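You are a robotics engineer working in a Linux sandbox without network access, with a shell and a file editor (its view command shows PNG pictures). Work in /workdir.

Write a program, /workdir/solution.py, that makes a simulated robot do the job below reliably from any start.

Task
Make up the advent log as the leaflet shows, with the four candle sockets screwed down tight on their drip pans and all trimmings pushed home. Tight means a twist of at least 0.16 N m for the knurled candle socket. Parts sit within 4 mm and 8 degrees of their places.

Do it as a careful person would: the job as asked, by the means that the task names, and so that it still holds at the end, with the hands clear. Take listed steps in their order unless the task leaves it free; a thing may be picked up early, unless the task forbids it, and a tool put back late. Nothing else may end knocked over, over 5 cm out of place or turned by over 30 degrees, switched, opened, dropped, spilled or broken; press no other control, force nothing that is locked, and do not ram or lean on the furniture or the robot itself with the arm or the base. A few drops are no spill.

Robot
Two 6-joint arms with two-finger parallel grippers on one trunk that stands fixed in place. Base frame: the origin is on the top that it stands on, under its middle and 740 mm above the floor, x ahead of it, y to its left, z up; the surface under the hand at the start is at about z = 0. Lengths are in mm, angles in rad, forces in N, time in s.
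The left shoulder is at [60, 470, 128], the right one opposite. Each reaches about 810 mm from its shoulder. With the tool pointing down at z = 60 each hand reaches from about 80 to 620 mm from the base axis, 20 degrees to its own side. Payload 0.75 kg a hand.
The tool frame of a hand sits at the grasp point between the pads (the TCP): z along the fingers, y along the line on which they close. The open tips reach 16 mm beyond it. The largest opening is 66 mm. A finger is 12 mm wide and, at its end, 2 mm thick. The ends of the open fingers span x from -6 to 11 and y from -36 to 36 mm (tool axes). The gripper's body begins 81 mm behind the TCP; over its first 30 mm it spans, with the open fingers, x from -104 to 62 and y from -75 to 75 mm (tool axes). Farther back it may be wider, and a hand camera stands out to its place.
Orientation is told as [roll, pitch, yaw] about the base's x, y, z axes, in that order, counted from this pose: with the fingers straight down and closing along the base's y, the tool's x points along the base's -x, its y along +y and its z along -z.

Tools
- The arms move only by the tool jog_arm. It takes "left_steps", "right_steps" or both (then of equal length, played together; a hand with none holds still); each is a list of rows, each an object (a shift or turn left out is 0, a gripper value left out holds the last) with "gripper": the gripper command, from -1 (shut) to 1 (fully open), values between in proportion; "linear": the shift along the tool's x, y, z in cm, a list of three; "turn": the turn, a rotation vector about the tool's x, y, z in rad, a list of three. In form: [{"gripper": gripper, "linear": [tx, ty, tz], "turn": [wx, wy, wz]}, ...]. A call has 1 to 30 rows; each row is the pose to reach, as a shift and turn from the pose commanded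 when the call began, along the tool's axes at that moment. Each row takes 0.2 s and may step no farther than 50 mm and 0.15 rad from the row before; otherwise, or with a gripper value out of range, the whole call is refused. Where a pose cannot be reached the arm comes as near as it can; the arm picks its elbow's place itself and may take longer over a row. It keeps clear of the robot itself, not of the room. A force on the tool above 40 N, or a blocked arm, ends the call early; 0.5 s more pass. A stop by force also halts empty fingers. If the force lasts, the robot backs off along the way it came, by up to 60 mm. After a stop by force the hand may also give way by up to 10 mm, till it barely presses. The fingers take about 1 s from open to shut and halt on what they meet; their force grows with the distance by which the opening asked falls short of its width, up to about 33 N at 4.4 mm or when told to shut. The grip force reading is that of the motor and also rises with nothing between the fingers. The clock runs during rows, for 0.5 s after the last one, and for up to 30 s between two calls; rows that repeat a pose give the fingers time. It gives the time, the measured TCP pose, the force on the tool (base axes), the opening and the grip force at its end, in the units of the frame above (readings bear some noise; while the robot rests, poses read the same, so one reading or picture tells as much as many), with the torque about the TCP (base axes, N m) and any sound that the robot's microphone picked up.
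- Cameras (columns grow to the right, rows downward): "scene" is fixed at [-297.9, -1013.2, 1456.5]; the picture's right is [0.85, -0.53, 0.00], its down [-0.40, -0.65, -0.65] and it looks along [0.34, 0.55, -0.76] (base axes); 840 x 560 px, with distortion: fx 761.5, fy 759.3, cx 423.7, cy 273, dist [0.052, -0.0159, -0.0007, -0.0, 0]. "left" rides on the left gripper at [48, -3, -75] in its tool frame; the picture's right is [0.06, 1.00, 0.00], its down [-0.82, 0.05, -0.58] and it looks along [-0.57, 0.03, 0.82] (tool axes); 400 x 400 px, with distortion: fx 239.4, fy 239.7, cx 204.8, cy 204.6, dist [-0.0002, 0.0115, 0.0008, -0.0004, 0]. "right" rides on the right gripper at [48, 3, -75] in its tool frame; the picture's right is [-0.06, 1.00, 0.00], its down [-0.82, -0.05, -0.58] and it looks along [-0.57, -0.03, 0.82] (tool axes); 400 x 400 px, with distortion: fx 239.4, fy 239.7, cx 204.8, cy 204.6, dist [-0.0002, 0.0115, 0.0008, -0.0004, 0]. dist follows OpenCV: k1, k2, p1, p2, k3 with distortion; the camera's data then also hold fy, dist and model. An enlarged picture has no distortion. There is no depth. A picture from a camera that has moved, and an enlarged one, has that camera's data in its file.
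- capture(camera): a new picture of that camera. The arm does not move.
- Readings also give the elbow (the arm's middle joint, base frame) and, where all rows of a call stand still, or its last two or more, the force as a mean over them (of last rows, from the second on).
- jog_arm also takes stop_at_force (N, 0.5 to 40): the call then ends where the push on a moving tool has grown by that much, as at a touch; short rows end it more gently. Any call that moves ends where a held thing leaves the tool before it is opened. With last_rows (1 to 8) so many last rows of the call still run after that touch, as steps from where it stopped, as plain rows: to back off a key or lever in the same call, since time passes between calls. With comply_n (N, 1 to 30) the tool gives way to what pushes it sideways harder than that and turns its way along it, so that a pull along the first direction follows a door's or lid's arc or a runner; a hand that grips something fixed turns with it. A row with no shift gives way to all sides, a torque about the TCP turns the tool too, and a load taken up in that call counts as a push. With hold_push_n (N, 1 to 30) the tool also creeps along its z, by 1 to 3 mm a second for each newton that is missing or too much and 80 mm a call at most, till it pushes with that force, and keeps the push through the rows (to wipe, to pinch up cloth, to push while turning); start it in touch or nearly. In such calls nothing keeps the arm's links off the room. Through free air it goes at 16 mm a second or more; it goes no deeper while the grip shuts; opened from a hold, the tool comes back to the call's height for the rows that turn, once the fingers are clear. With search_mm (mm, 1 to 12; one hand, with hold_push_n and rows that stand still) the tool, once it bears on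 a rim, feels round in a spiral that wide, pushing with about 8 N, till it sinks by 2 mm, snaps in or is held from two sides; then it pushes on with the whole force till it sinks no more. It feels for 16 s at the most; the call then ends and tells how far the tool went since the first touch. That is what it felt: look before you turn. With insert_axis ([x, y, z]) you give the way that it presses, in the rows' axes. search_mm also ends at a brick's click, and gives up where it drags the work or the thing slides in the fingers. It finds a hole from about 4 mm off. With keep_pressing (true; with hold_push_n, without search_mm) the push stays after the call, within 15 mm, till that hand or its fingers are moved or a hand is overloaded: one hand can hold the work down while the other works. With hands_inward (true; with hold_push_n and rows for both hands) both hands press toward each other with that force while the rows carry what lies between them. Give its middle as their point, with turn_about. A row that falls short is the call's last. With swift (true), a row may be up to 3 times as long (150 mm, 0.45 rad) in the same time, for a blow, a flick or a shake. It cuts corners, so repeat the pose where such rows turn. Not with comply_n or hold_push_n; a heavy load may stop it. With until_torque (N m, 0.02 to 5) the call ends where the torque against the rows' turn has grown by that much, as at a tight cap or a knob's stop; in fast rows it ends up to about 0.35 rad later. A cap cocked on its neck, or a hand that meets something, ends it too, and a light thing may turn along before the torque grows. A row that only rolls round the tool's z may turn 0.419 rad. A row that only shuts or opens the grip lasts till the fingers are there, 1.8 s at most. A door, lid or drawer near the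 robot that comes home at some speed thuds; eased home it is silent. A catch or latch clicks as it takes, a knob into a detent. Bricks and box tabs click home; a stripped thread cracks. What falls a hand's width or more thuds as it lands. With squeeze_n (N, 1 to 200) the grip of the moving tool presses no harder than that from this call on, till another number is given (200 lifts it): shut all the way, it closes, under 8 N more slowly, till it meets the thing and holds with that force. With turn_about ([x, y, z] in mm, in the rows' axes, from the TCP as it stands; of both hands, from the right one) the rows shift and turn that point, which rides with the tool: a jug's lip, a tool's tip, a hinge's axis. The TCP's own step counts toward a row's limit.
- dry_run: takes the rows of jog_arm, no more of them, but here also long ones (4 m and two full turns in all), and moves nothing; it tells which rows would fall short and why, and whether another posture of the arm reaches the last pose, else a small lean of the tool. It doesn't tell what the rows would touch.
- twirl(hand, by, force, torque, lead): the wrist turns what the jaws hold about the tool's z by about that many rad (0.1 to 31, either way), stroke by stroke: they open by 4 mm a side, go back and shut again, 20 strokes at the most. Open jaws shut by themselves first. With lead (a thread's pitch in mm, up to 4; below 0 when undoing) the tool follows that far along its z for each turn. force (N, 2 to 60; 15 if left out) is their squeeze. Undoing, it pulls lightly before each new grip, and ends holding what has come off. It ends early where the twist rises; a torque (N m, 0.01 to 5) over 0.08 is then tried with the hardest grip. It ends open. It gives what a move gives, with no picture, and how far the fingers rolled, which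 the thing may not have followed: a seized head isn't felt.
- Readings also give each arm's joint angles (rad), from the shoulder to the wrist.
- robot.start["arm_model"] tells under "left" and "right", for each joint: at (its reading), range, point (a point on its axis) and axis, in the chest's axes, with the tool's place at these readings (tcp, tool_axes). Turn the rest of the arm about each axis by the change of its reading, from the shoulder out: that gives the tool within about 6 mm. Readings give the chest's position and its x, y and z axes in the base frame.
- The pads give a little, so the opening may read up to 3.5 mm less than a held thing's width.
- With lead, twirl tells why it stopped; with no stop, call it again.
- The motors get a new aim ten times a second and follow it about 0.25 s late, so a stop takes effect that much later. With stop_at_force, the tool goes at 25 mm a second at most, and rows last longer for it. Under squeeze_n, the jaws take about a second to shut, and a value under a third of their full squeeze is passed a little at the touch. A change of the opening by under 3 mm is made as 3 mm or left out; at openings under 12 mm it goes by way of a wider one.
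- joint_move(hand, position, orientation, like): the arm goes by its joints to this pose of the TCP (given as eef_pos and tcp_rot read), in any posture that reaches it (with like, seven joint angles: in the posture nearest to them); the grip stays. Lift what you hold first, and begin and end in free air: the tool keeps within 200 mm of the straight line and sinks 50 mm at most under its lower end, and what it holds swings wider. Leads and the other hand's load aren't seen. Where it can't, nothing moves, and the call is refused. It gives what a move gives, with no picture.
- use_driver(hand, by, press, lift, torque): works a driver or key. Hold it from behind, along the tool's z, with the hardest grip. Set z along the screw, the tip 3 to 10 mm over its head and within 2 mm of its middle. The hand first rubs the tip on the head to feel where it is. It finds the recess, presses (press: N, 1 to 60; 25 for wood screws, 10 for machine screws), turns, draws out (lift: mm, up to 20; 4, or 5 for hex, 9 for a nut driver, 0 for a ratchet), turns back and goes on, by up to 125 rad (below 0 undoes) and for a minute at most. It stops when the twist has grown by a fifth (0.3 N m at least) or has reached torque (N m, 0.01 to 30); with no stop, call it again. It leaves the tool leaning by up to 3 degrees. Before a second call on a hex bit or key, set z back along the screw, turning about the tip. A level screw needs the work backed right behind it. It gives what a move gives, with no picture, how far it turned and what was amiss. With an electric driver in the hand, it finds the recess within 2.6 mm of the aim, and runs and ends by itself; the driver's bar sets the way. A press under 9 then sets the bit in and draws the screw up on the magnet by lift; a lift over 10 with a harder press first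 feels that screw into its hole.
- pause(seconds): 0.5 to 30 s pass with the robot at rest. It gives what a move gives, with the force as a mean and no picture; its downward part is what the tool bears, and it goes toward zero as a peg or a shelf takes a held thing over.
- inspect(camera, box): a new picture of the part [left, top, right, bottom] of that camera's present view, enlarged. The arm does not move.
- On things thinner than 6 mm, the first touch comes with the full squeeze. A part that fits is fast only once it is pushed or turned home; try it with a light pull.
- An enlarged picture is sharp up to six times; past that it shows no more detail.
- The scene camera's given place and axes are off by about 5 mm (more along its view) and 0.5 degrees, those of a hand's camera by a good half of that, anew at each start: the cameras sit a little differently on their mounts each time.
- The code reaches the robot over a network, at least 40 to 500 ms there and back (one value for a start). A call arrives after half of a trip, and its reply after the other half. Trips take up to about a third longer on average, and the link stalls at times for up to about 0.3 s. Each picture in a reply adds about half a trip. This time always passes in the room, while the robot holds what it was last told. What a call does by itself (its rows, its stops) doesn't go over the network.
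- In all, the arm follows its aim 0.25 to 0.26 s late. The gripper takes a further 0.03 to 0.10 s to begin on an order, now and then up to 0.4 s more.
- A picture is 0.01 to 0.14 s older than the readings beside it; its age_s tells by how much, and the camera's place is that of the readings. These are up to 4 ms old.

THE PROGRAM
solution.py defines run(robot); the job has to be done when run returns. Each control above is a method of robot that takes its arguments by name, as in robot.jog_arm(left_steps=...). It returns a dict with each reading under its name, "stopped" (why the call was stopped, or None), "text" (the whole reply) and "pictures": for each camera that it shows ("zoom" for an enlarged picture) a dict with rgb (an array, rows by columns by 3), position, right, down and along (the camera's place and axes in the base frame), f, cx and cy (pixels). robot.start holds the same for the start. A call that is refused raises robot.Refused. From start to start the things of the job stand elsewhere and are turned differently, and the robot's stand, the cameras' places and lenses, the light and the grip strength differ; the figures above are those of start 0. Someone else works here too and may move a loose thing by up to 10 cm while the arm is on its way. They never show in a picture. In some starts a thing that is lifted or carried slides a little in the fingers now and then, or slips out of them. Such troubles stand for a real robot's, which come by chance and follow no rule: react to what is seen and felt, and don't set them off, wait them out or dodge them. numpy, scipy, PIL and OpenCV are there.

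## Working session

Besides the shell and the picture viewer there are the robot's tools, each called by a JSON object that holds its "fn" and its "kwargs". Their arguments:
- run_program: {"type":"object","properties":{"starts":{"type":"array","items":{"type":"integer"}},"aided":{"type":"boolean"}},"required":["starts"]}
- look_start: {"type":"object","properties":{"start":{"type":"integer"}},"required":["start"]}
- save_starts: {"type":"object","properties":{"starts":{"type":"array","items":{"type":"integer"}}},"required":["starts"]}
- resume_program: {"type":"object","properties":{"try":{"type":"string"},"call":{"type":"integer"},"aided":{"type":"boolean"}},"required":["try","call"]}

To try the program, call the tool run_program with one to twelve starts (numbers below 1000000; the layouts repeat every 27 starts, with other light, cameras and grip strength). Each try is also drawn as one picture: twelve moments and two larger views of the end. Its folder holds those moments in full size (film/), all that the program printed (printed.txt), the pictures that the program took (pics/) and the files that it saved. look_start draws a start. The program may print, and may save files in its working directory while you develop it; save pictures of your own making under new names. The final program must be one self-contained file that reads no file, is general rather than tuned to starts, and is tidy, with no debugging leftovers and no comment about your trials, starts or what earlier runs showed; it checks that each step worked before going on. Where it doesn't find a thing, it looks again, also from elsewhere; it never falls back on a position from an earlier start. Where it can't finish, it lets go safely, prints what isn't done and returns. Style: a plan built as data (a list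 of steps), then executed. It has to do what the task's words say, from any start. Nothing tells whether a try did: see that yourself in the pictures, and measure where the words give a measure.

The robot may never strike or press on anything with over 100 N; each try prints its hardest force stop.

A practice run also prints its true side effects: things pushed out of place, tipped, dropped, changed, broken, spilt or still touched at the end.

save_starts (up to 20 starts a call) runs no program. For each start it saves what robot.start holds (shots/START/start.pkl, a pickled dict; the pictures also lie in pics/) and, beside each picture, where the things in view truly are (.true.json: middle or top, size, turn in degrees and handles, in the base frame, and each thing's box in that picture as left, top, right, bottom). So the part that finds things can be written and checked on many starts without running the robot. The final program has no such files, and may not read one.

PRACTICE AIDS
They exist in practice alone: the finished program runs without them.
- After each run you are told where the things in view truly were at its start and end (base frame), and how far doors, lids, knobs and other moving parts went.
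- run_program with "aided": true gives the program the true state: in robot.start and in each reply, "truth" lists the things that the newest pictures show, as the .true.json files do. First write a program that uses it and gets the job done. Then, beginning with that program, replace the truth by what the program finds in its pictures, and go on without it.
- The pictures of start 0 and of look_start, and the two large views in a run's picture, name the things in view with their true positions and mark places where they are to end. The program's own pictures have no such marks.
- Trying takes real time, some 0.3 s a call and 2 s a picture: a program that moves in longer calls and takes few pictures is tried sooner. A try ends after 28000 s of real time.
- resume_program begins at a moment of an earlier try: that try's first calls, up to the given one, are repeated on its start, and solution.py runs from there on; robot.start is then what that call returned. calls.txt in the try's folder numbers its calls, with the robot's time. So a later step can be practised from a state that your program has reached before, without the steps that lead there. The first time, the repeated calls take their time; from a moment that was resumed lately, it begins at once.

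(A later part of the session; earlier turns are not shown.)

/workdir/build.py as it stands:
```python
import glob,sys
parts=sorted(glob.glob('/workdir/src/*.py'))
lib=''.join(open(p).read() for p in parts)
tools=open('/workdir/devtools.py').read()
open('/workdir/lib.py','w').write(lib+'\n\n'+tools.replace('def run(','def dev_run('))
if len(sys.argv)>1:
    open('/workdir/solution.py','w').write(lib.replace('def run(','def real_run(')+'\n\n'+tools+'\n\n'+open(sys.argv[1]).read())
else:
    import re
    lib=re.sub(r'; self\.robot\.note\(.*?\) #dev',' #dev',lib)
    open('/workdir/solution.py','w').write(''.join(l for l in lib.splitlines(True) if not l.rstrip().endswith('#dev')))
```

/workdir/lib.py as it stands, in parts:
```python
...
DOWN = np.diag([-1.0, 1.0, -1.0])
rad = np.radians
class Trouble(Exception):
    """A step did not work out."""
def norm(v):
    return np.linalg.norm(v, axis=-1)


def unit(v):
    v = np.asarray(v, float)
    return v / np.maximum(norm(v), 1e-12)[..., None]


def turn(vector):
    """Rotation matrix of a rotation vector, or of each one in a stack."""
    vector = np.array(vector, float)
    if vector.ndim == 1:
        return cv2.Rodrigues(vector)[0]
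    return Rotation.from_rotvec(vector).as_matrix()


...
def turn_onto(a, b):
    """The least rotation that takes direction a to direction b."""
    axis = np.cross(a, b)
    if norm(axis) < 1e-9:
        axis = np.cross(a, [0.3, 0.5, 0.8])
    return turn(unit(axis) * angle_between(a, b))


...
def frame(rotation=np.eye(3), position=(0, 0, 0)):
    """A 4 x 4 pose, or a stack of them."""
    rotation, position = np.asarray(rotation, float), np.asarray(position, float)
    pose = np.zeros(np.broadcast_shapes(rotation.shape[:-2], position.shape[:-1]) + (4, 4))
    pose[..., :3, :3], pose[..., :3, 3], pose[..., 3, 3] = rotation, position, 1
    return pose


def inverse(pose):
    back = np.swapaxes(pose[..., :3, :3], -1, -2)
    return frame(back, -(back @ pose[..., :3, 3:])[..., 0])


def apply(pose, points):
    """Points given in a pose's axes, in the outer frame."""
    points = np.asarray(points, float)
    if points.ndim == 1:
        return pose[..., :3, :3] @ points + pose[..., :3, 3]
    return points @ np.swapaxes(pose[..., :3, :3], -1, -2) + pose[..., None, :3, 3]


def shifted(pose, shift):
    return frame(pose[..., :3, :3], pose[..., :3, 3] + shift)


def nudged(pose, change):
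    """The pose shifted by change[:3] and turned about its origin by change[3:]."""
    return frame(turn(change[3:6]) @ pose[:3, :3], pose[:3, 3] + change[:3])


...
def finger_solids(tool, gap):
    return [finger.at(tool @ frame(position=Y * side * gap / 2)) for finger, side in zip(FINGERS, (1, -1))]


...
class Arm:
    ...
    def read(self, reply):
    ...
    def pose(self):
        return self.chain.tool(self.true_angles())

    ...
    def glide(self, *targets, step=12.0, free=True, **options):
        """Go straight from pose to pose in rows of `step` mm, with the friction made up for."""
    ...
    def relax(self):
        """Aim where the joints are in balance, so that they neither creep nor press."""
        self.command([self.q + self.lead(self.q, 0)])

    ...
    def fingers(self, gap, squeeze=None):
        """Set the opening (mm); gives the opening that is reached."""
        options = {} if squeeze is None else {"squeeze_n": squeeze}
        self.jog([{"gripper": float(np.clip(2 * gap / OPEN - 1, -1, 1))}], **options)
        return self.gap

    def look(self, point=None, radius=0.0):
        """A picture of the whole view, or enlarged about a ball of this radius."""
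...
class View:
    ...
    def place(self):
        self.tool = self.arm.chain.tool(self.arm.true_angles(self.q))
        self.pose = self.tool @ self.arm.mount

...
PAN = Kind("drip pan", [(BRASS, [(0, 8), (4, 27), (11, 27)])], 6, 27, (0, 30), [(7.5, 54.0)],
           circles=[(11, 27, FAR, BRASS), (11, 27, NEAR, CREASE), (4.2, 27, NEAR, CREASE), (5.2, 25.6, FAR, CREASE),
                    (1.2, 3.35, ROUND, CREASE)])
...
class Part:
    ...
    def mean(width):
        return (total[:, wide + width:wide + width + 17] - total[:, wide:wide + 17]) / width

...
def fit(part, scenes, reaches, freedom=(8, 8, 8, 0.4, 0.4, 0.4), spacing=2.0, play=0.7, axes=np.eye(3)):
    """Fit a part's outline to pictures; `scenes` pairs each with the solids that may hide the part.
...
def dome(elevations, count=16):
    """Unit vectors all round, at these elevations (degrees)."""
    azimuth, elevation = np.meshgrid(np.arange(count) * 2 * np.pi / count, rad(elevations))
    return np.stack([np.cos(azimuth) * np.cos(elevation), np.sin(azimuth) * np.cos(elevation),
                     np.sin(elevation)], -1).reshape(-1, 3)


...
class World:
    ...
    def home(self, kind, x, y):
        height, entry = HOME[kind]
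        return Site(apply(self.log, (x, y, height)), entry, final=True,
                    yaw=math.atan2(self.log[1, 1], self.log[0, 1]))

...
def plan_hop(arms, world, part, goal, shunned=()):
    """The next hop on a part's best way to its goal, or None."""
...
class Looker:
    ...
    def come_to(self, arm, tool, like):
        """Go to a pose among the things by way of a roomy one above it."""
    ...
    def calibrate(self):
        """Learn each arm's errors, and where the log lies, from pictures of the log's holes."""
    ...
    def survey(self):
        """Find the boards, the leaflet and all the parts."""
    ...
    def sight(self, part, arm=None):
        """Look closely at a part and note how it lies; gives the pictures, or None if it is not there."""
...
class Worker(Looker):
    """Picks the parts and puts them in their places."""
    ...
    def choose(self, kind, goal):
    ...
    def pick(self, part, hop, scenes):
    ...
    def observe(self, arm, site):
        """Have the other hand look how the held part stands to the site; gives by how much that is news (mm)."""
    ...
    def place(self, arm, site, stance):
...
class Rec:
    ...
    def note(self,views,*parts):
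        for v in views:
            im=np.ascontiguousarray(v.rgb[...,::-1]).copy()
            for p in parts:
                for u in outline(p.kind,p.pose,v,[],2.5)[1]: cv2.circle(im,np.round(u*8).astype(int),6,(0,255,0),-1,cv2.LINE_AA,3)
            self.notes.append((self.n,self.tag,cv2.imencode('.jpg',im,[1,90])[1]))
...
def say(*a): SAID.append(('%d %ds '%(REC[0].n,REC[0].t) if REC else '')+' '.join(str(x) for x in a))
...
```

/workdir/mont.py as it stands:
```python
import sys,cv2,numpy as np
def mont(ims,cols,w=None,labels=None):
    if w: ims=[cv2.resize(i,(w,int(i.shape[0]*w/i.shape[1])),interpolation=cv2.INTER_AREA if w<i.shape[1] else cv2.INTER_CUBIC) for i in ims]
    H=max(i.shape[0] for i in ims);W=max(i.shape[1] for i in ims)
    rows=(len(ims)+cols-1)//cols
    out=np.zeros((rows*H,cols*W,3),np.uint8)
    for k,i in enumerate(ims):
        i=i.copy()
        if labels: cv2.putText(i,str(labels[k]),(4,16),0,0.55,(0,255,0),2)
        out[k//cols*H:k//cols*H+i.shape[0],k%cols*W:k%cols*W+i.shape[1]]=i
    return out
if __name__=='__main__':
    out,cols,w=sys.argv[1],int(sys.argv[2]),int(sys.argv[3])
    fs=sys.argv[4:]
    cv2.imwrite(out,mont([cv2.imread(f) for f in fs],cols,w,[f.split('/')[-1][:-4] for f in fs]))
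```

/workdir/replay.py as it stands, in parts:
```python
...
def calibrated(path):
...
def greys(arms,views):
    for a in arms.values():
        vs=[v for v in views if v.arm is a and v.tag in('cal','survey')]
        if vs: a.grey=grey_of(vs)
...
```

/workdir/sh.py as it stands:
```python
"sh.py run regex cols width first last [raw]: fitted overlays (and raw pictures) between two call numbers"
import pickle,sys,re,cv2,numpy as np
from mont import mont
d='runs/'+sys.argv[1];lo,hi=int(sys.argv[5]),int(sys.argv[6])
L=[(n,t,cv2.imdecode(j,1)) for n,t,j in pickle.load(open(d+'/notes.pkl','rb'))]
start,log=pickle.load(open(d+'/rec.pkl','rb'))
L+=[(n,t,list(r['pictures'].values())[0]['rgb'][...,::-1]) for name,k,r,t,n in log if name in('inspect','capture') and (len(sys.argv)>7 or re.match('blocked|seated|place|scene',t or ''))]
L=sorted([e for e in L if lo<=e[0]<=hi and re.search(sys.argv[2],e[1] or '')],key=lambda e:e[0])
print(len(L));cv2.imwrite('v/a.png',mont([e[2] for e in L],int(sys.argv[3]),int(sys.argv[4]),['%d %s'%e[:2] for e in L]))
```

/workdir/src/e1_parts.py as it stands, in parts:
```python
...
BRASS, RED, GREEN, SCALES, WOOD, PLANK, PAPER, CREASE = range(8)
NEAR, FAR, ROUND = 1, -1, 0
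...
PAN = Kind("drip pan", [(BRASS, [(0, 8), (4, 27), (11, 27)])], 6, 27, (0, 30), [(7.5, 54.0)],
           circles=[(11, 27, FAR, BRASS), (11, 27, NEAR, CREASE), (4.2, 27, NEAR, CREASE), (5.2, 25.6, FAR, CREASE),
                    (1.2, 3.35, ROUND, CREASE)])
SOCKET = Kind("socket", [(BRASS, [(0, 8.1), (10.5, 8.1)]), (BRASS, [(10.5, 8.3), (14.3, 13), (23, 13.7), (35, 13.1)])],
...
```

View /workdir/v/a.png

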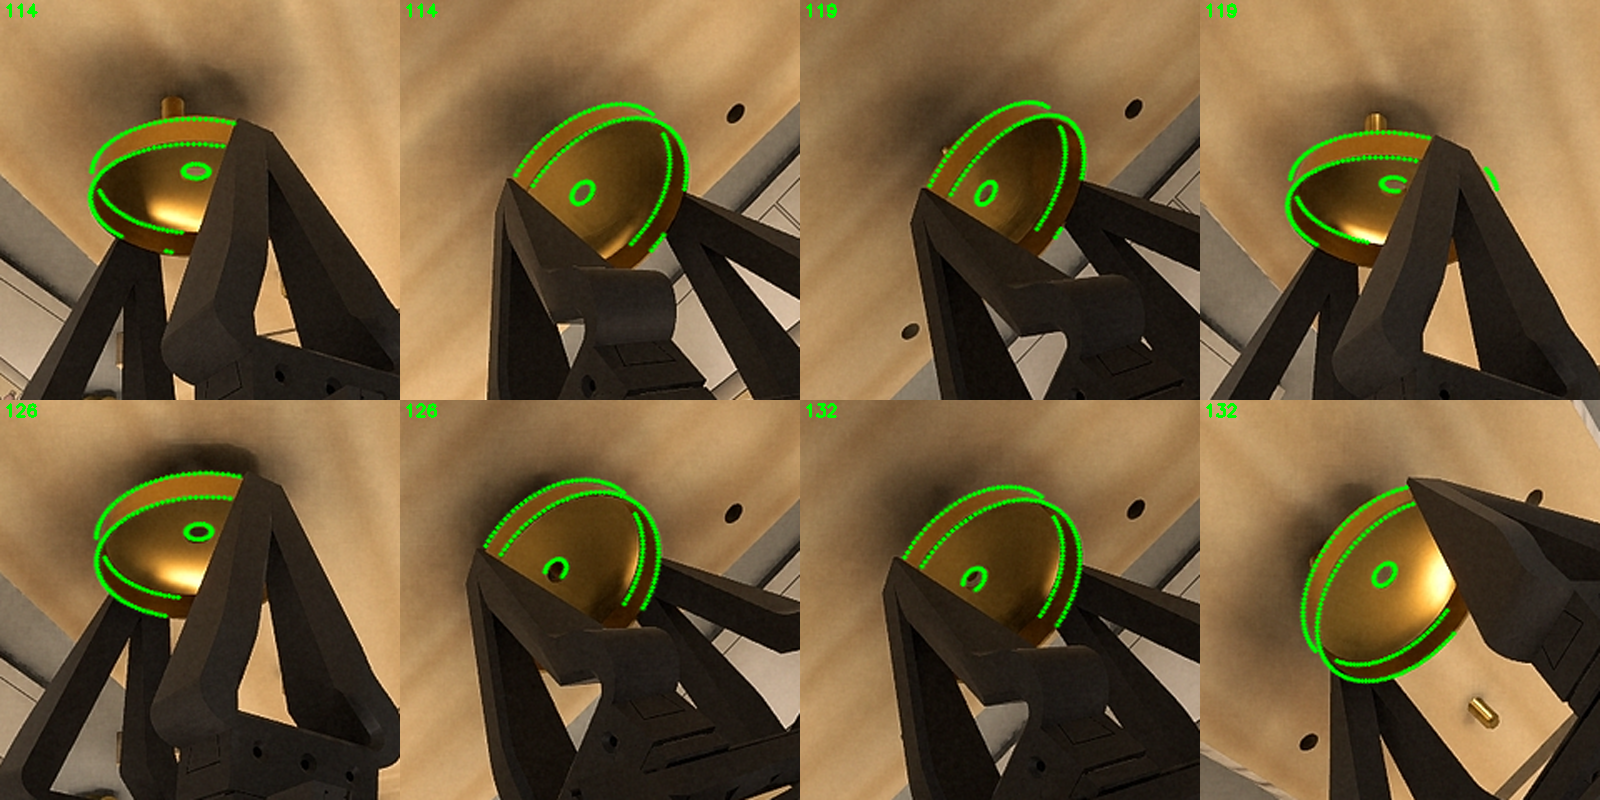

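```bash
cd /workdir && cat > t.py <<'E'
from replay import *
D=[]
for run in ('014_start0','014_start13','014_start9'):
    start,log,arms,views,c=calibrated('runs/'+run);greys(arms,views)
    tr={n:r.get('truth') for _,_,r,_,n in log if not isinstance(r,str)}
    V=[v for v in views if v.tag.startswith('observe')];L=arms['left']
    for a,b in list(zip(V[::2],V[1::2]))[:9]:
        T=[t for t in tr[b.n] if 'pan' in t['name'] and abs(t['centre'][0]-378)<25 and abs(t['centre'][1]-60)<30]
        if not T: continue
        t=T[0];sc=[]
        for v in (a,b):
            L.read(v.reply);sc.append((v,finger_solids(L.pose,L.gap)+finger_solids(v.tool,v.gap)))
        tries=[]
        for ang in rad([0,-12,12,-26,26]):
            R=turn(L.pose[:3,1]*ang);tries.append(fit(Part(PAN,frame(R,t['centre']-R@[0,0,5.5])),sc,(6,4,3,2),(5,5,5,.1,.1,.1),2.,.5))
        D.append((max(tries,key=lambda p:p.score),sc,t))
base=[list(c) for c in PAN.circles]
def ev(C):
    PAN.circles=C;P=[fit(p,sc,(2,1.5,1.2),(3,3,3,.05,.05,.05),1.,.3) for p,sc,t in D]
    return np.mean([p.score for p in P]),np.sqrt(np.mean([(np.degrees(p.tilt)-t['tilt'])**2 for p,(_,_,t) in zip(P,D)]))
for it in range(2):
  for i,j in ((4,0),(4,1),(3,0),(3,1),(2,0),(1,1),(0,1)):
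    out=[]
    for d in (-1.5,-1,-.5,0,.5,1,1.5):
        C=[list(c) for c in base];C[i][j]+=d*(1 if j==0 else .5);out.append((*ev(C),C[i][j]))
    base[i][j]=max(out)[2];print(i,j,['%.1f: %.1f %.1f'%(o[2],o[0],o[1]) for o in out])
print(base)
E
python3 t.py
```

```text
4 0 ['-0.3: 87.8 1.8', '0.2: 89.3 1.8', '0.7: 90.5 1.9', '1.2: 91.1 2.0', '1.7: 91.4 2.0', '2.2: 91.5 2.0', '2.7: 91.2 2.0']
4 1 ['2.6: 90.2 2.0', '2.9: 90.5 2.0', '3.1: 91.1 2.0', '3.4: 91.5 2.0', '3.6: 91.3 2.0', '3.9: 91.3 2.0', '4.1: 90.8 2.0']
3 0 ['3.7: 97.6 1.6', '4.2: 96.7 1.7', '4.7: 94.4 1.9', '5.2: 91.5 2.0', '5.7: 88.5 2.1', '6.2: 86.6 2.0', '6.7: 85.3 2.0']
3 1 ['24.9: 98.2 1.5', '25.1: 98.4 1.5', '25.4: 98.3 1.5', '25.6: 97.6 1.6', '25.9: 96.5 1.6', '26.1: 95.2 1.7', '26.4: 93.6 1.8']
2 0 ['2.7: 96.7 1.6', '3.2: 97.8 1.5', '3.7: 98.2 1.5', '4.2: 98.4 1.5', '4.7: 98.2 1.5', '5.2: 98.0 1.5', '5.7: 97.0 1.5']
1 1 ['26.2: 97.5 1.0', '26.5: 98.2 1.1', '26.8: 98.6 1.3', '27.0: 98.4 1.5', '27.2: 98.1 1.7', '27.5: 97.6 1.9', '27.8: 97.0 2.1']
0 1 ['26.2: 97.9 1.2', '26.5: 98.8 1.2', '26.8: 99.0 1.3', '27.0: 98.6 1.3', '27.2: 97.4 1.4', '27.5: 95.7 1.5', '27.8: 93.4 1.6']
4 0 ['0.7: 99.1 1.2', '1.2: 99.3 1.3', '1.7: 99.1 1.2', '2.2: 99.0 1.3', '2.7: 98.4 1.3', '3.2: 97.2 1.3', '3.7: 96.1 1.3']
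4 1 ['2.6: 98.7 1.2', '2.9: 98.9 1.2', '3.1: 99.2 1.2', '3.4: 99.3 1.3', '3.6: 98.8 1.3', '3.9: 98.5 1.3', '4.1: 97.9 1.3']
3 0 ['2.2: 94.0 1.1', '2.7: 96.3 1.2', '3.2: 98.3 1.2', '3.7: 99.3 1.3', '4.2: 99.1 1.3', '4.7: 97.3 1.4', '5.2: 94.4 1.5']
3 1 ['24.4: 98.1 1.3', '24.6: 99.0 1.2', '24.9: 99.5 1.2', '25.1: 99.3 1.3', '25.4: 98.7 1.3', '25.6: 97.7 1.3', '25.9: 96.2 1.4']
2 0 ['2.7: 97.9 1.2', '3.2: 99.0 1.2', '3.7: 99.5 1.2', '4.2: 99.5 1.2', '4.7: 99.6 1.2', '5.2: 99.3 1.2', '5.7: 98.3 1.3']
1 1 ['26.0: 98.0 0.8', '26.2: 98.8 0.9', '26.5: 99.3 1.1', '26.8: 99.6 1.2', '27.0: 99.3 1.4', '27.2: 98.9 1.6', '27.5: 98.2 1.8']
0 1 ['26.0: 98.4 1.1', '26.2: 99.4 1.1', '26.5: 99.7 1.2', '26.8: 99.6 1.2', '27.0: 98.8 1.3', '27.2: 97.4 1.4', '27.5: 95.1 1.4']
[[11, 26.5, -1, 0], [11, 26.75, 1, 7], [4.7, 27, 1, 7], [3.7, 24.85, -1, 7], [1.2000000000000002, 3.35, 0, 7]]
```

```bash
cd /workdir && python3 - <<'E'
p='src/e1_parts.py';s=open(p).read()
s=s.replace("""[(11, 27, FAR, BRASS), (11, 27, NEAR, CREASE), (4.2, 27, NEAR, CREASE), (5.2, 25.6, FAR, CREASE),
                    (1.2, 3.35, ROUND, CREASE)]""","""[(11, 26.7, FAR, BRASS), (11, 26.4, NEAR, CREASE), (4.2, 27, NEAR, CREASE), (3.8, 25, FAR, CREASE),
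                    (1.5, 3.35, ROUND, CREASE)]""")
open(p,'w').write(s)
E
cat > y2.py <<'E'
def dev(robot):
    w=Worker(robot);w.calibrate();w.survey();W=w.world;a=w.arms[0];rng=np.random.default_rng(int(abs(robot.start['left_eef_pos'][0])*10))
    goal=W.home(PAN,0,50);part=w.choose(PAN,goal);sc=w.sight(part);hop=plan_hop([a],W,part,goal);w.pick(part,hop,sc)
    def tr():
        ts=[t for t in robot.truth if 'pan' in t['name']];t=min(ts,key=lambda t:norm(np.array(t['centre'])-part.middle));return '%s t%d'%(t['centre'],t['tilt']),t
    def peek(tag):
        robot.tag=tag;v=a.look(part.middle,34);return v
    def own(tag,tilts=(0,)):
        v=peek(tag);s=[(v,finger_solids(v.tool,v.gap))]
        p=max((fit(Part(PAN,nudged(part.pose,np.r_[d*a.pose[:3,0],0,0,0])),s,(7,5,3,2,1.5,1),(5,5,2,.02,.02,.02),1.5,.05) for d in (0,-6,6)),key=lambda p:p.score);robot.note([v],p);return p
    def regrip():
        spot=apply(W.log,(-8,100,0));T=frame(turn(Z*rng.uniform(-.8,.8))@DOWN,spot+Z*14.5+X*3)
        a.glide(shifted(a.pose,Z*22),step=4.,free=False);a.glide(shifted(T,Z*25),shifted(T,Z*3),free=False);a.held=None;a.fingers(66);a.glide(shifted(T,Z*30))
        part.pose=frame(position=spot);p=own('regrip');part.pose=frame(position=p.foot)
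        T=frame(T[:3,:3],p.foot+Z*7.5)@frame(position=(-3,0,-7.5));a.glide(T,step=5.);a.relax();a.fingers(0);a.held=part;a.grip=inverse(a.pose)@part.pose;a.grip[1,3]=0;a.width=54
        a.glide(shifted(T,Z*30),step=6.)
        if not 45<a.gap<57: raise Trouble('lost')
    w.come_to(a,frame(DOWN,apply(W.log,(0,100,60))),hop.place.q)
    p=own('stud');robot.tag='stud';a.look(apply(W.log,(0,150,6)),8);a.look(apply(W.log,(0,50,6)),8)
    for k in range(20):
        regrip();site=W.home(PAN,0,(50,150)[k//5%2]);R0=part.pose[:3,:3].copy()
        def tool(h,off=0.,lean=np.zeros(3)): return frame(turn(np.cross(Z,lean))@turn_onto(R0[:,2],Z)@R0,site.mouth+Z*h+off)@inverse(a.grip)
        a.glide(tool(20),tool(9));p=own('held');g1=inverse(a.pose)@p.pose;g0=a.grip.copy()
        w.observe(a,site);R0=part.pose[:3,:3].copy()
        mode=k%5;sg=rng.choice([-1,1]);u=unit(a.pose[:3,1 if mode==1 else 0]*(1,1,0))*sg;th=rad(14)
        if mode in(0,1):
            a.glide(tool(10,1.5*u,th*u),tool(4,1.5*u,th*u),step=3.)
            ph=[[tool(-3.5,1.5*u,th*u),tool(-4.5,-3.5*u,th*u)],[tool(-5,-3.5*u,.5*th*u),tool(-6,-3*u,-.2*th*u),tool(-12.5,-u)]]
        elif mode==2:
            a.glide(tool(10),tool(3),step=3.);D=dome([0],8)
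            ph=[[tool(-3)]+[tool(-3-i/8,D[i%8]*min(3,1+i/4)) for i in range(20)],[tool(-7),tool(-12.5)]]
        elif mode==3:
            a.glide(tool(10),tool(3),step=3.);D=dome([0],8)
            ph=[[tool(-3)]+[tool(-3-i/6,-D[i%8]*2.5,D[i%8]*rad(9)*min(1,(i+1)/3,(18-i)/8)) for i in range(18)],[tool(-7),tool(-12.5)]]
        else:
            a.glide(tool(10,1.5*u),tool(3,1.5*u),step=3.)
            ph=[[tool(-6,1.5*u),tool(-7,-4*u)],[tool(-8,3*u),tool(-9,-3*u),tool(-12.5)]]
        out=['mode %d u%+d'%(mode,sg),'grip own',g1[:3,3],'other',a.grip[:3,3],'over',part.foot-site.mouth]
        for P in ph:
            a.glide(*P,step=1.,free=False);peek('phase %d m%d'%(k,mode));out+=['|',part.foot-site.mouth,'F',a.force,tr()[0]]
        say('TRIAL',k,*out,'OK' if tr()[1]['centre'][2]<45.5 and tr()[1]['tilt']<10 else '--')
        a.relax()
E
python3 build.py y2.py
```

```text
(no output)
```

{"fn": "run_program", "kwargs": {"starts": [0,9,13], "aided": true}}

```text
start 0: the program ran to its end; ended at 1091 s after 594 calls; force stops 0; side effects: ad dish is still touched; picture: runs/015_start0/film.png
truly, at the start (base frame, mm): brass drip pan middle [262.0, 289.0, 24.0], turned -90.0 degrees; red advent candle middle [262.0, 413.0, 56.0], turned -90.0 degrees; brass drip pan middle [436.0, 289.0, 24.0], turned 145.0 degrees; red advent candle middle [330.0, 413.0, 56.0], turned -90.0 degrees; brass drip pan middle [190.0, 285.0, 6.0], turned 167.0 degrees; red advent candle middle [398.0, 413.0, 56.0], turned -90.0 degrees; brass drip pan middle [550.0, 419.0, 6.0], turned 27.0 degrees; red advent candle middle [466.0, 413.0, 56.0], turned -90.0 degrees; mini fir tree middle [519.0, -251.0, 14.0], turned -26.0 degrees; mini fir tree middle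 [700.0, -202.0, 14.0], turned 65.0 degrees; gold star pick middle [581.0, -388.0, 7.0], turned -132.0 degrees; pine cone pick middle [330.0, -275.0, 40.0], turned -90.0 degrees; pine cone pick middle [398.0, -355.0, 40.0], turned -90.0 degrees; pink bauble pick middle [244.0, -8.0, 11.0], turned -9.0 degrees; pink bauble pick middle [419.0, -219.0, 11.0], turned -104.0 degrees; poinsettia pick middle [205.0, -366.0, 25.0], turned -99.0 degrees
truly, at the end (base frame, mm): brass drip pan middle [262.0, 289.0, 24.0], turned -90.0 degrees; red advent candle middle [262.0, 413.0, 56.0], turned -90.0 degrees; brass drip pan middle [379.0, 157.0, 53.0], turned 153.0 degrees; red advent candle middle [330.0, 413.0, 56.0], turned -90.0 degrees; brass drip pan middle [190.0, 285.0, 6.0], turned 167.0 degrees; red advent candle middle [398.0, 413.0, 56.0], turned -90.0 degrees; brass drip pan middle [550.0, 419.0, 6.0], turned 27.0 degrees; mini fir tree middle [519.0, -251.0, 14.0], turned -26.0 degrees; mini fir tree middle [700.0, -202.0, 14.0], turned 65.0 degrees; gold star pick middle [581.0, -388.0, 7.0], turned -132.0 degrees; pine cone pick middle [330.0, -275.0, 40.0], turned -90.0 degrees; pine cone pick middle [398.0, -355.0, 40.0], turned -90.0 degrees; pink bauble pick middle [244.0, -8.0, 11.0], turned -9.0 degrees; pink bauble pick middle [419.0, -219.0, 11.0], turned -104.0 degrees; poinsettia pick middle [205.0, -366.0, 25.0], turned -99.0 degrees; knurled candle socket middle [192.0, 401.0, 14.0], turned -137.0 degrees
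real 971 s, cpu 51

start 9: the program ran to its end; ended at 480 s after 313 calls; force stops 0; side effects: none; picture: runs/015_start9/film.png
truly, at the start (base frame, mm): brass drip pan middle [262.0, 289.0, 24.0], turned -90.0 degrees; red advent candle middle [262.0, 413.0, 56.0], turned -90.0 degrees; brass drip pan middle [364.0, 267.0, 24.0], turned -146.0 degrees; red advent candle middle [330.0, 413.0, 56.0], turned -90.0 degrees; brass drip pan middle [561.0, 347.0, 6.0], turned 14.0 degrees; red advent candle middle [398.0, 413.0, 56.0], turned -90.0 degrees; brass drip pan middle [470.0, 261.0, 24.0], turned 56.0 degrees; red advent candle middle [466.0, 413.0, 56.0], turned -90.0 degrees; mini fir tree middle [479.0, -203.0, 14.0], turned -54.0 degrees; mini fir tree middle [398.0, -275.0, 54.0], turned -90.0 degrees; gold star pick middle [625.0, -338.0, 7.0], turned 41.0 degrees; pine cone pick middle [330.0, -275.0, 40.0], turned -90.0 degrees; pine cone pick middle [604.0, -255.0, 34.0], turned 94.0 degrees; pink bauble pick middle [230.0, -135.0, 11.0], turned -125.0 degrees; pink bauble pick middle [330.0, -355.0, 35.0], turned -90.0 degrees; poinsettia pick middle [212.0, -366.0, 25.0], turned 159.0 degrees
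truly, at the end (base frame, mm): brass drip pan middle [262.0, 289.0, 24.0], turned -90.0 degrees; red advent candle middle [262.0, 413.0, 56.0], turned -90.0 degrees; brass drip pan middle [378.0, 112.0, 42.0], turned -128.0 degrees; red advent candle middle [330.0, 413.0, 56.0], turned -90.0 degrees; brass drip pan middle [561.0, 347.0, 6.0], turned 14.0 degrees; red advent candle middle [398.0, 413.0, 56.0], turned -90.0 degrees; brass drip pan middle [470.0, 261.0, 24.0], turned 56.0 degrees; red advent candle middle [466.0, 413.0, 56.0], turned -90.0 degrees; mini fir tree middle [479.0, -203.0, 14.0], turned -54.0 degrees; mini fir tree middle [398.0, -275.0, 54.0], turned -90.0 degrees; gold star pick middle [625.0, -338.0, 7.0], turned 41.0 degrees; pine cone pick middle [330.0, -275.0, 40.0], turned -90.0 degrees; pine cone pick middle [604.0, -255.0, 34.0], turned 94.0 degrees; pink bauble pick middle [230.0, -135.0, 11.0], turned -125.0 degrees; pink bauble pick middle [330.0, -355.0, 35.0], turned -90.0 degrees; poinsettia pick middle [212.0, -366.0, 25.0], turned 159.0 degrees
Traceback (most recent call last):
  File "solution.py", line 1924, in run
    try: dev(robot)
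         ~~~^^^^^^^
  File "solution.py", line 1953, in dev
    regrip();site=W.home(PAN,0,(50,150)[k//5%2]);R0=part.pose[:3,:3].copy()
    ~~~~~~^^
  File "solution.py", line 1949, in regrip
    if not 45<a.gap<57: raise Trouble('lost')
                        ^^^^^^^^^^^^^^^^^^^^^
<run_path>.Trouble: lost

real 437 s, cpu 40

start 13: the program ran to its end; ended at 174 s after 105 calls; force stops 0; side effects: none; picture: runs/015_start13/film.png
truly, at the start (base frame, mm): brass drip pan middle [252.0, 284.0, 24.0], turned -88.0 degrees; red advent candle middle [248.0, 408.0, 56.0], turned -88.0 degrees; brass drip pan middle [351.0, 274.0, 24.0], turned 40.0 degrees; red advent candle middle [316.0, 410.0, 56.0], turned -88.0 degrees; brass drip pan middle [206.0, 169.0, 6.0], turned -37.0 degrees; red advent candle middle [384.0, 412.0, 56.0], turned -88.0 degrees; brass drip pan middle [455.0, 290.0, 24.0], turned -88.0 degrees; red advent candle middle [452.0, 414.0, 56.0], turned -88.0 degrees; mini fir tree middle [445.0, -338.0, 54.0], turned -89.0 degrees; mini fir tree middle [376.0, -259.0, 54.0], turned -89.0 degrees; gold star pick middle [444.0, -258.0, 52.0], turned -89.0 degrees; pine cone pick middle [308.0, -260.0, 40.0], turned -89.0 degrees; pine cone pick middle [544.0, -378.0, 34.0], turned -87.0 degrees; pink bauble pick middle [251.0, -200.0, 11.0], turned 142.0 degrees; pink bauble pick middle [584.0, -297.0, 11.0], turned 128.0 degrees; poinsettia pick middle [241.0, -340.0, 31.0], turned -89.0 degrees
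truly, at the end (base frame, mm): red advent candle middle [248.0, 408.0, 56.0], turned -88.0 degrees; brass drip pan middle [351.0, 274.0, 24.0], turned 40.0 degrees; red advent candle middle [316.0, 410.0, 56.0], turned -88.0 degrees; brass drip pan middle [137.0, 152.0, 6.0], turned -36.0 degrees; red advent candle middle [384.0, 412.0, 56.0], turned -88.0 degrees; brass drip pan middle [455.0, 290.0, 24.0], turned -88.0 degrees; red advent candle middle [452.0, 414.0, 56.0], turned -88.0 degrees; mini fir tree middle [445.0, -338.0, 54.0], turned -89.0 degrees; mini fir tree middle [376.0, -259.0, 54.0], turned -89.0 degrees; gold star pick middle [444.0, -258.0, 52.0], turned -89.0 degrees; pine cone pick middle [308.0, -260.0, 40.0], turned -89.0 degrees; pine cone pick middle [544.0, -378.0, 34.0], turned -87.0 degrees; pink bauble pick middle [251.0, -200.0, 11.0], turned 142.0 degrees; pink bauble pick middle [584.0, -297.0, 11.0], turned 128.0 degrees; poinsettia pick middle [241.0, -340.0, 31.0], turned -89.0 degrees; knurled candle socket middle [223.0, 455.0, 18.0], turned 76.0 degrees
Traceback (most recent call last):
  File "solution.py", line 1924, in run
    try: dev(robot)
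         ~~~^^^^^^^
  File "solution.py", line 1935, in dev
    goal=W.home(PAN,0,50);part=w.choose(PAN,goal);sc=w.sight(part);hop=plan_hop([a],W,part,goal);w.pick(part,hop,sc)
                                                                                                 ~~~~~~^^^^^^^^^^^^^
  File "solution.py", line 1719, in pick
    raise Trouble(f"the fingers missed the {kind.name}")
<run_path>.Trouble: the fingers missed the drip pan

real 135 s, cpu 31
```

```bash
cd /workdir && for s in 0 9; do grep TRIAL runs/015_start$s/log.txt | sed 's/  */ /g; s/\[ /[/g; s/\.0,/,/g; s/\.0\]/]/g' | cut -d' ' -f1,4- ; done; tail -5 runs/015_start13/log.txt; python3 sh.py 015_start0 'stud|phase (0|1|2|3|4) ' 5 320 100 240 raw
```

```text
134 0 mode 0 u+1 grip own [4.3 -0.1 16.6] other [4.6 -0.4 16.1] over [-1.6 0.9 -0.5] | [2.8 -2.8 0.6] F [-9.1 10.4 2.2] [379, 58, 54] t14 | [3.4 -2.3 0.2] F [8.8 -11. 6. ] [381, 58, 54] t2 --
157 1 mode 1 u+1 grip own [4.7 -0.8 17.7] other [4.8 -0.4 17. ] over [2. 3.4 3.3] | [4. -0.4 0.9] F [-5.8 10.3 4.6] [382, 61, 54] t13 | [0.4 -4.1 0.2] F [7.1 -10.5 6.1] [378, 56, 54] t1 --
181 2 mode 2 u+1 grip own [3.8 -0.2 16.6] other [3.8 -0.5 16.4] over [-0.7 -0. 2.9] | [-1.9 1.5 -4.2] F [9.3 -12.3 -0.1] [376, 62, 53] t1 | [-0.5 -1.5 -5.7] F [0.8 -1.9 11.5] [377, 58, 53] t7 --
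204 3 mode 3 u+1 grip own [4.6 -0.8 17.9] other [4.4 -0.7 17.2] over [-0.1 0.3 1.1] | [-0.4 -2.1 -0.1] F [9.5 -10.5 0.6] [377, 58, 54] t0 | [-1.5 -2.9 -5.5] F [0.3 -1.2 10.4] [376, 57, 51] t24 --
229 4 mode 4 u-1 grip own [3.5 -1. 16.9] other [3.3 -0.4 15.9] over [2. -0.7 4. ] | [-1. 0.6 -1.5] F [10.2 -10.5 2.8] [376, 61, 53] t5 | [-1. -2.8 -4.9] F [-10.5 12.8 6.3] [376, 57, 52] t18 --
254 5 mode 0 u+1 grip own [3.9 -0.8 16.6] other [2.9 -0.3 16.7] over [-1.6 -1.7 3.3] | [1.6 -2.5 -1.5] F [-8.2 6.5 4.1] [377, 157, 52] t16 | [3.3 -0.9 -0.7] F [5.1 -3.8 8.8] [380, 159, 53] t2 --
278 6 mode 1 u+1 grip own [3.3 -0.3 17. ] other [3.2 -0.5 16. ] over [1.3 2.2 5.3] | [2.5 1.6 -0.3] F [0.9 6.6 11.9] [381, 163, 54] t12 | [1.1 0. -6.7] F [0. 0.2 10.7] [378, 161, 52] t28 --
303 7 mode 2 u+1 grip own [3.5 -0.7 17.5] other [2.7 -0. 17.6] over [-0.2 1.7 2.9] | [0.2 1.4 -0.7] F [9.3 -6.5 3.6] [377, 161, 53] t1 | [0.4 -2.2 -5.2] F [-1.4 -0.6 11.4] [377, 157, 52] t18 --
328 8 mode 3 u-1 grip own [3. -0.7 17.1] other [3. -0.3 15.8] over [-0.4 -0.6 2.5] | [0.5 -1.1 -0.2] F [6.6 -4.5 0.5] [377, 158, 53] t1 | [-1.3 -1.8 -8.2] F [-2. -0.3 12. ] [375, 159, 51] t31 --
350 9 mode 4 u+1 grip own [2.3 -0.7 16.5] other [2.4 -0.2 16.1] over [-0.4 1.5 2.4] | [2.5 -2.6 -1.8] F [-9.1 10.4 5.5] [380, 157, 54] t6 | [1.3 -2.4 -2.9] F [7.2 -6.3 5.1] [379, 158, 53] t10 --
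374 10 mode 0 u+1 grip own [3. -0.3 17.2] other [3. -0.2 16.1] over [-1. 0.3 2.3] | [1. -2.3 0.3] F [-8.8 10.2 4.1] [377, 58, 53] t15 | [3.1 -3. 0.2] F [8.9 -10.4 7. ] [381, 57, 54] t2 --
399 11 mode 1 u+1 grip own [3.2 -0.8 16.7] other [3.1 -0.7 15.7] over [0.2 0.8 1.7] | [2.1 -1.7 1.4] F [-8.1 11. 6.4] [379, 60, 54] t14 | [2.7 -3.6 1. ] F [6.9 -9.8 6.3] [380, 57, 54] t2 --
424 12 mode 2 u+1 grip own [3.7 -0.7 17.1] other [3.8 -0.2 16.3] over [0.4 -0.3 3.4] | [0.9 1.7 -0.4] F [9.7 -11.5 2.5] [378, 61, 53] t2 | [0.8 -1.6 -2.3] F [1.8 -0.5 15.3] [379, 58, 53] t3 --
448 13 mode 3 u+1 grip own [3.5 -0.8 16.8] other [3.6 -0.1 16.4] over [0.2 -0.5 2.5] | [0.4 -1.9 -0.4] F [9.3 -11.5 2.1] [378, 58, 53] t1 | [-0.4 -1.7 -4.1] F [0.4 -1.4 11.6] [377, 58, 53] t12 --
474 14 mode 4 u-1 grip own [5.3 -0.8 17.7] other [5.3 -0.5 16.6] over [2. -0.6 3.3] | [-1.2 -0.3 -3.9] F [10.4 -11.8 1.4] [376, 60, 53] t0 | [1.2 -4.1 -3.9] F [-9.4 10.9 6. ] [379, 56, 54] t1 --
497 15 mode 0 u-1 grip own [3.9 -0.9 17.2] other [3.5 -0.9 16.4] over [2.3 1.4 2.5] | [0.1 -0.6 0.9] F [10.9 -6.3 1.6] [379, 160, 55] t12 | [-2.8 -2.8 -7. ] F [-10.9 7.9 6.3] [375, 158, 50] t27 --
519 16 mode 1 u+1 grip own [2. -0.5 16.8] other [2.2 -0.1 16.3] over [0.9 2.3 2.5] | [2.7 0.3 -0.3] F [4.3 2.4 11.2] [381, 162, 54] t12 | [-0.5 -3.5 -3.4] F [-1.6 -0.6 13. ] [377, 157, 53] t6 --
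545 17 mode 2 u+1 grip own [3.4 -0.7 16.9] other [3.7 -0.4 16. ] over [0.7 -0.2 3.5] | [1.3 2.3 0.2] F [9.1 -6.9 2.4] [379, 162, 53] t1 | [0. -0. -7.4] F [-0.6 3.1 11.4] [377, 160, 52] t32 --
569 18 mode 3 u-1 grip own [2.1 -0.7 17.3] other [2. -0.9 16.4] over [-0.2 -0.7 1.7] | [0.4 -0.7 -0.1] F [7.5 -4.5 4.5] [378, 160, 54] t2 | [-1.1 -1.5 -7.4] F [-0.8 0. 12.2] [376, 159, 51] t29 --
593 19 mode 4 u+1 grip own [2.7 -0.7 17.5] other [2.8 0. 17.2] over [-1.6 1.7 1.9] | [3.3 -2.9 -0.5] F [-11.3 7.6 7.2] [381, 157, 54] t4 | [1. -2.3 -3.7] F [6.9 -6.2 5.1] [379, 157, 53] t16 --
133 0 mode 0 u+1 grip own [4.5 -0.4 17.3] other [4.2 -0.5 17.5] over [-1.6 -1.6 1. ] | [-1.5 -3. -3.2] F [-7. 3.2 4.2] [375, 57, 51] t21 | [2.1 -1.5 -0.9] F [7. -8.7 5.7] [380, 59, 53] t8 --
156 1 mode 1 u+1 grip own [4.7 -0.3 16.4] other [4.5 -0. 16.3] over [0.4 2.1 -0.4] | [2.5 -2.8 0.1] F [-7.6 8.7 2.2] [379, 59, 54] t15 | [0.5 -4. -2. ] F [5.8 -8.9 6. ] [378, 57, 53] t9 --
180 2 mode 2 u+1 grip own [8.9 -0.1 22.7] other [8.6 0. 21.8] over [-1.1 0.8 0.4] | [-1.4 1.8 0. ] F [2.7 -3.2 -1.2] [375, 62, 53] t1 | [0.2 -1.4 -0.5] F [-1.6 2.6 14.7] [377, 59, 53] t1 --
204 3 mode 3 u-1 grip own [3.3 0.3 17. ] other [3.6 -0.2 16.4] over [-1.9 -0.1 1.8] | [-0.8 -1.4 -0.2] F [9. -10.6 1.1] [377, 59, 54] t1 | [0. -2.3 -1.9] F [0.8 -2.6 14.3] [377, 58, 53] t1 --
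229 4 mode 4 u-1 grip own [3.4 0. 16.2] other [3. 0.4 16.3] over [1.3 -1.4 4.4] | [-1.1 0.2 -0.5] F [9.5 -10.7 2.3] [376, 60, 53] t1 | [1.7 -1. -0.3] F [-9.6 10.5 10. ] [379, 59, 53] t1 --
252 5 mode 0 u-1 grip own [3.5 -0.5 16.8] other [3.2 -0.3 15.9] over [2.2 2.3 4.7] | [1.3 -0.5 1.3] F [10. -4.4 2.4] [379, 161, 55] t12 | [-1.3 -4.4 -6.9] F [-6.9 2.7 6.7] [376, 156, 51] t28 --
278 6 mode 1 u+1 grip own [2.5 -0.1 16.7] other [2.6 -0.1 15.2] over [0.8 -0. 4.1] | [2.1 -0.5 0. ] F [-9.1 9.2 6.5] [380, 161, 54] t14 | [-0.3 -3.5 -1. ] F [4.1 -6.1 10.2] [377, 157, 53] t5 --
303 7 mode 2 u-1 grip own [3.5 -0.4 16.6] other [4. -0.7 14.7] over [0.2 0.9 2.6] | [-0.5 1.9 0.6] F [9. -6.6 3.6] [377, 163, 53] t1 | [0.8 -1.9 -6.2] F [-1.1 -2.1 12.8] [378, 159, 51] t30 --
93 129s  found socket [537.8 421.2  13.6] t91 q0.21
93 129s  found socket [537.5 335.4  13.8] t91 q0.21
97 160s  sight drip pan [205.1 167.6   7.2] t8 q0.27 -> drip pan [205.7 166.3   5.4] t0 q0.41
101 166s   pre [0.4 0.1 0.3] q 0.44 bias -1.0
105 173s   grip miss [ 0.9  1.2 -0.6] gap 0.0 of 54.0 F [ 0.2 -1.9 -1.1]14
```

View /workdir/v/a.png

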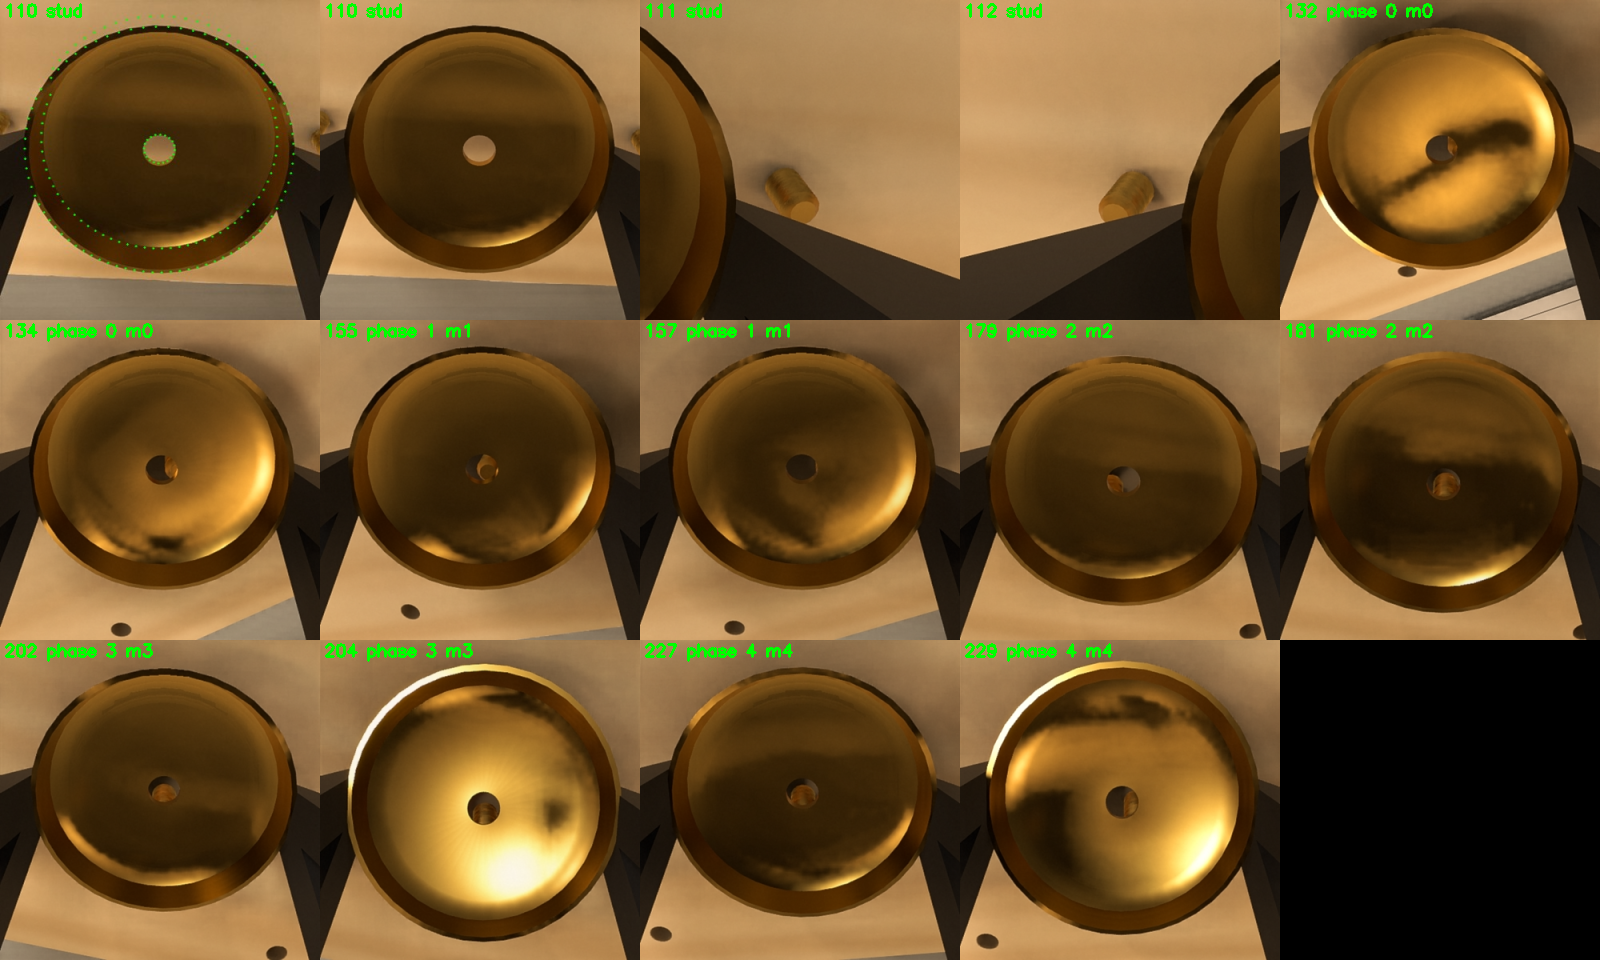

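```bash
cd /workdir && python3 - <<'E'
s=open('y2.py').read()
a=s.index("    p=own('stud')")
s=s[:a].replace("w.pick(part,hop,sc)","w.pick(part,hop,sc)").replace("spot+Z*14.5+X*3","spot+Z*18.5+X*3").replace("(-3,0,-7.5)","(-3,0,-9.5)").replace("a.fingers(0);a.held","a.fingers(0,200);a.held")+'''    for k in range(18):
      try:
        regrip();site=W.home(PAN,0,(50,150)[k//6%2]);R0=part.pose[:3,:3].copy()
        def tool(h,off=0.,lean=np.zeros(3)): return frame(turn(np.cross(Z,lean))@turn_onto(R0[:,2],Z)@R0,site.mouth+Z*h+off)@inverse(a.grip)
        a.glide(tool(20),tool(9))
        w.observe(a,site);R0=part.pose[:3,:3].copy()
        mode=k%6;sg=rng.choice([-1,1]);u=unit(a.pose[:3,1 if mode>3 else 0]*(1,1,0))*sg;v=np.cross(Z,u);th=rad(20 if mode>3 else 24)
        def st():
            p=part.foot-site.mouth;t=tr()[1];return '| %s T%s t%d'%(np.array([p@u,p@v,p[2]]),np.array([(t['centre']-site.mouth)@u,(t['centre']-site.mouth)@v,t['centre'][2]]),t['tilt'])
        if mode in(2,3): a.fingers(0,6)
        a.glide(tool(10,.8*u,th*u),tool(3,.8*u,th*u),step=3.)
        peek('pre');out=['m%d u%+d'%(mode,sg),st()]
        a.glide(tool(-5,.8*u,th*u),tool(-5,.5*u+2*v,th*u),tool(-5,-2*v,th*u),tool(-5,-.5*u,th*u),step=1.,free=False)
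        peek('phase %d m%d hook'%(k,mode));out+=[st()]
        side=((part.foot-site.mouth)@v)*v*.7
        if mode in(2,3): ph=[[tool(-4.5,side-(6,9)[mode-2]*u,th*u)],[tool(-7,side-3*u,th*u),tool(-13,side-3*u,th*u)]]
        else:
            b=(2,4)[mode%2];ph=[[tool(-5,side-b*u,th*u)]+[tool(-5,side-b*u,th*u*f) for f in np.linspace(.9,.3,7)],[tool(-5.5,side-b*u,th*u*f) for f in np.linspace(.2,-.2,5)]+[tool(-9,side-u,0*u)]]
        for P in ph:
            a.glide(*P,step=1.,free=False);peek('phase %d m%d'%(k,mode));out+=[st()]
        say('TRIAL',k,*out,'OK' if tr()[1]['centre'][2]<49.5 and tr()[1]['tilt']<15 else '--')
        a.relax()
      except Trouble as e: say('TRIAL',k,e);a.held=None;a.fingers(66)
'''
open('y3.py','w').write(s)
E
python3 build.py y3.py
```

```text
(no output)
```

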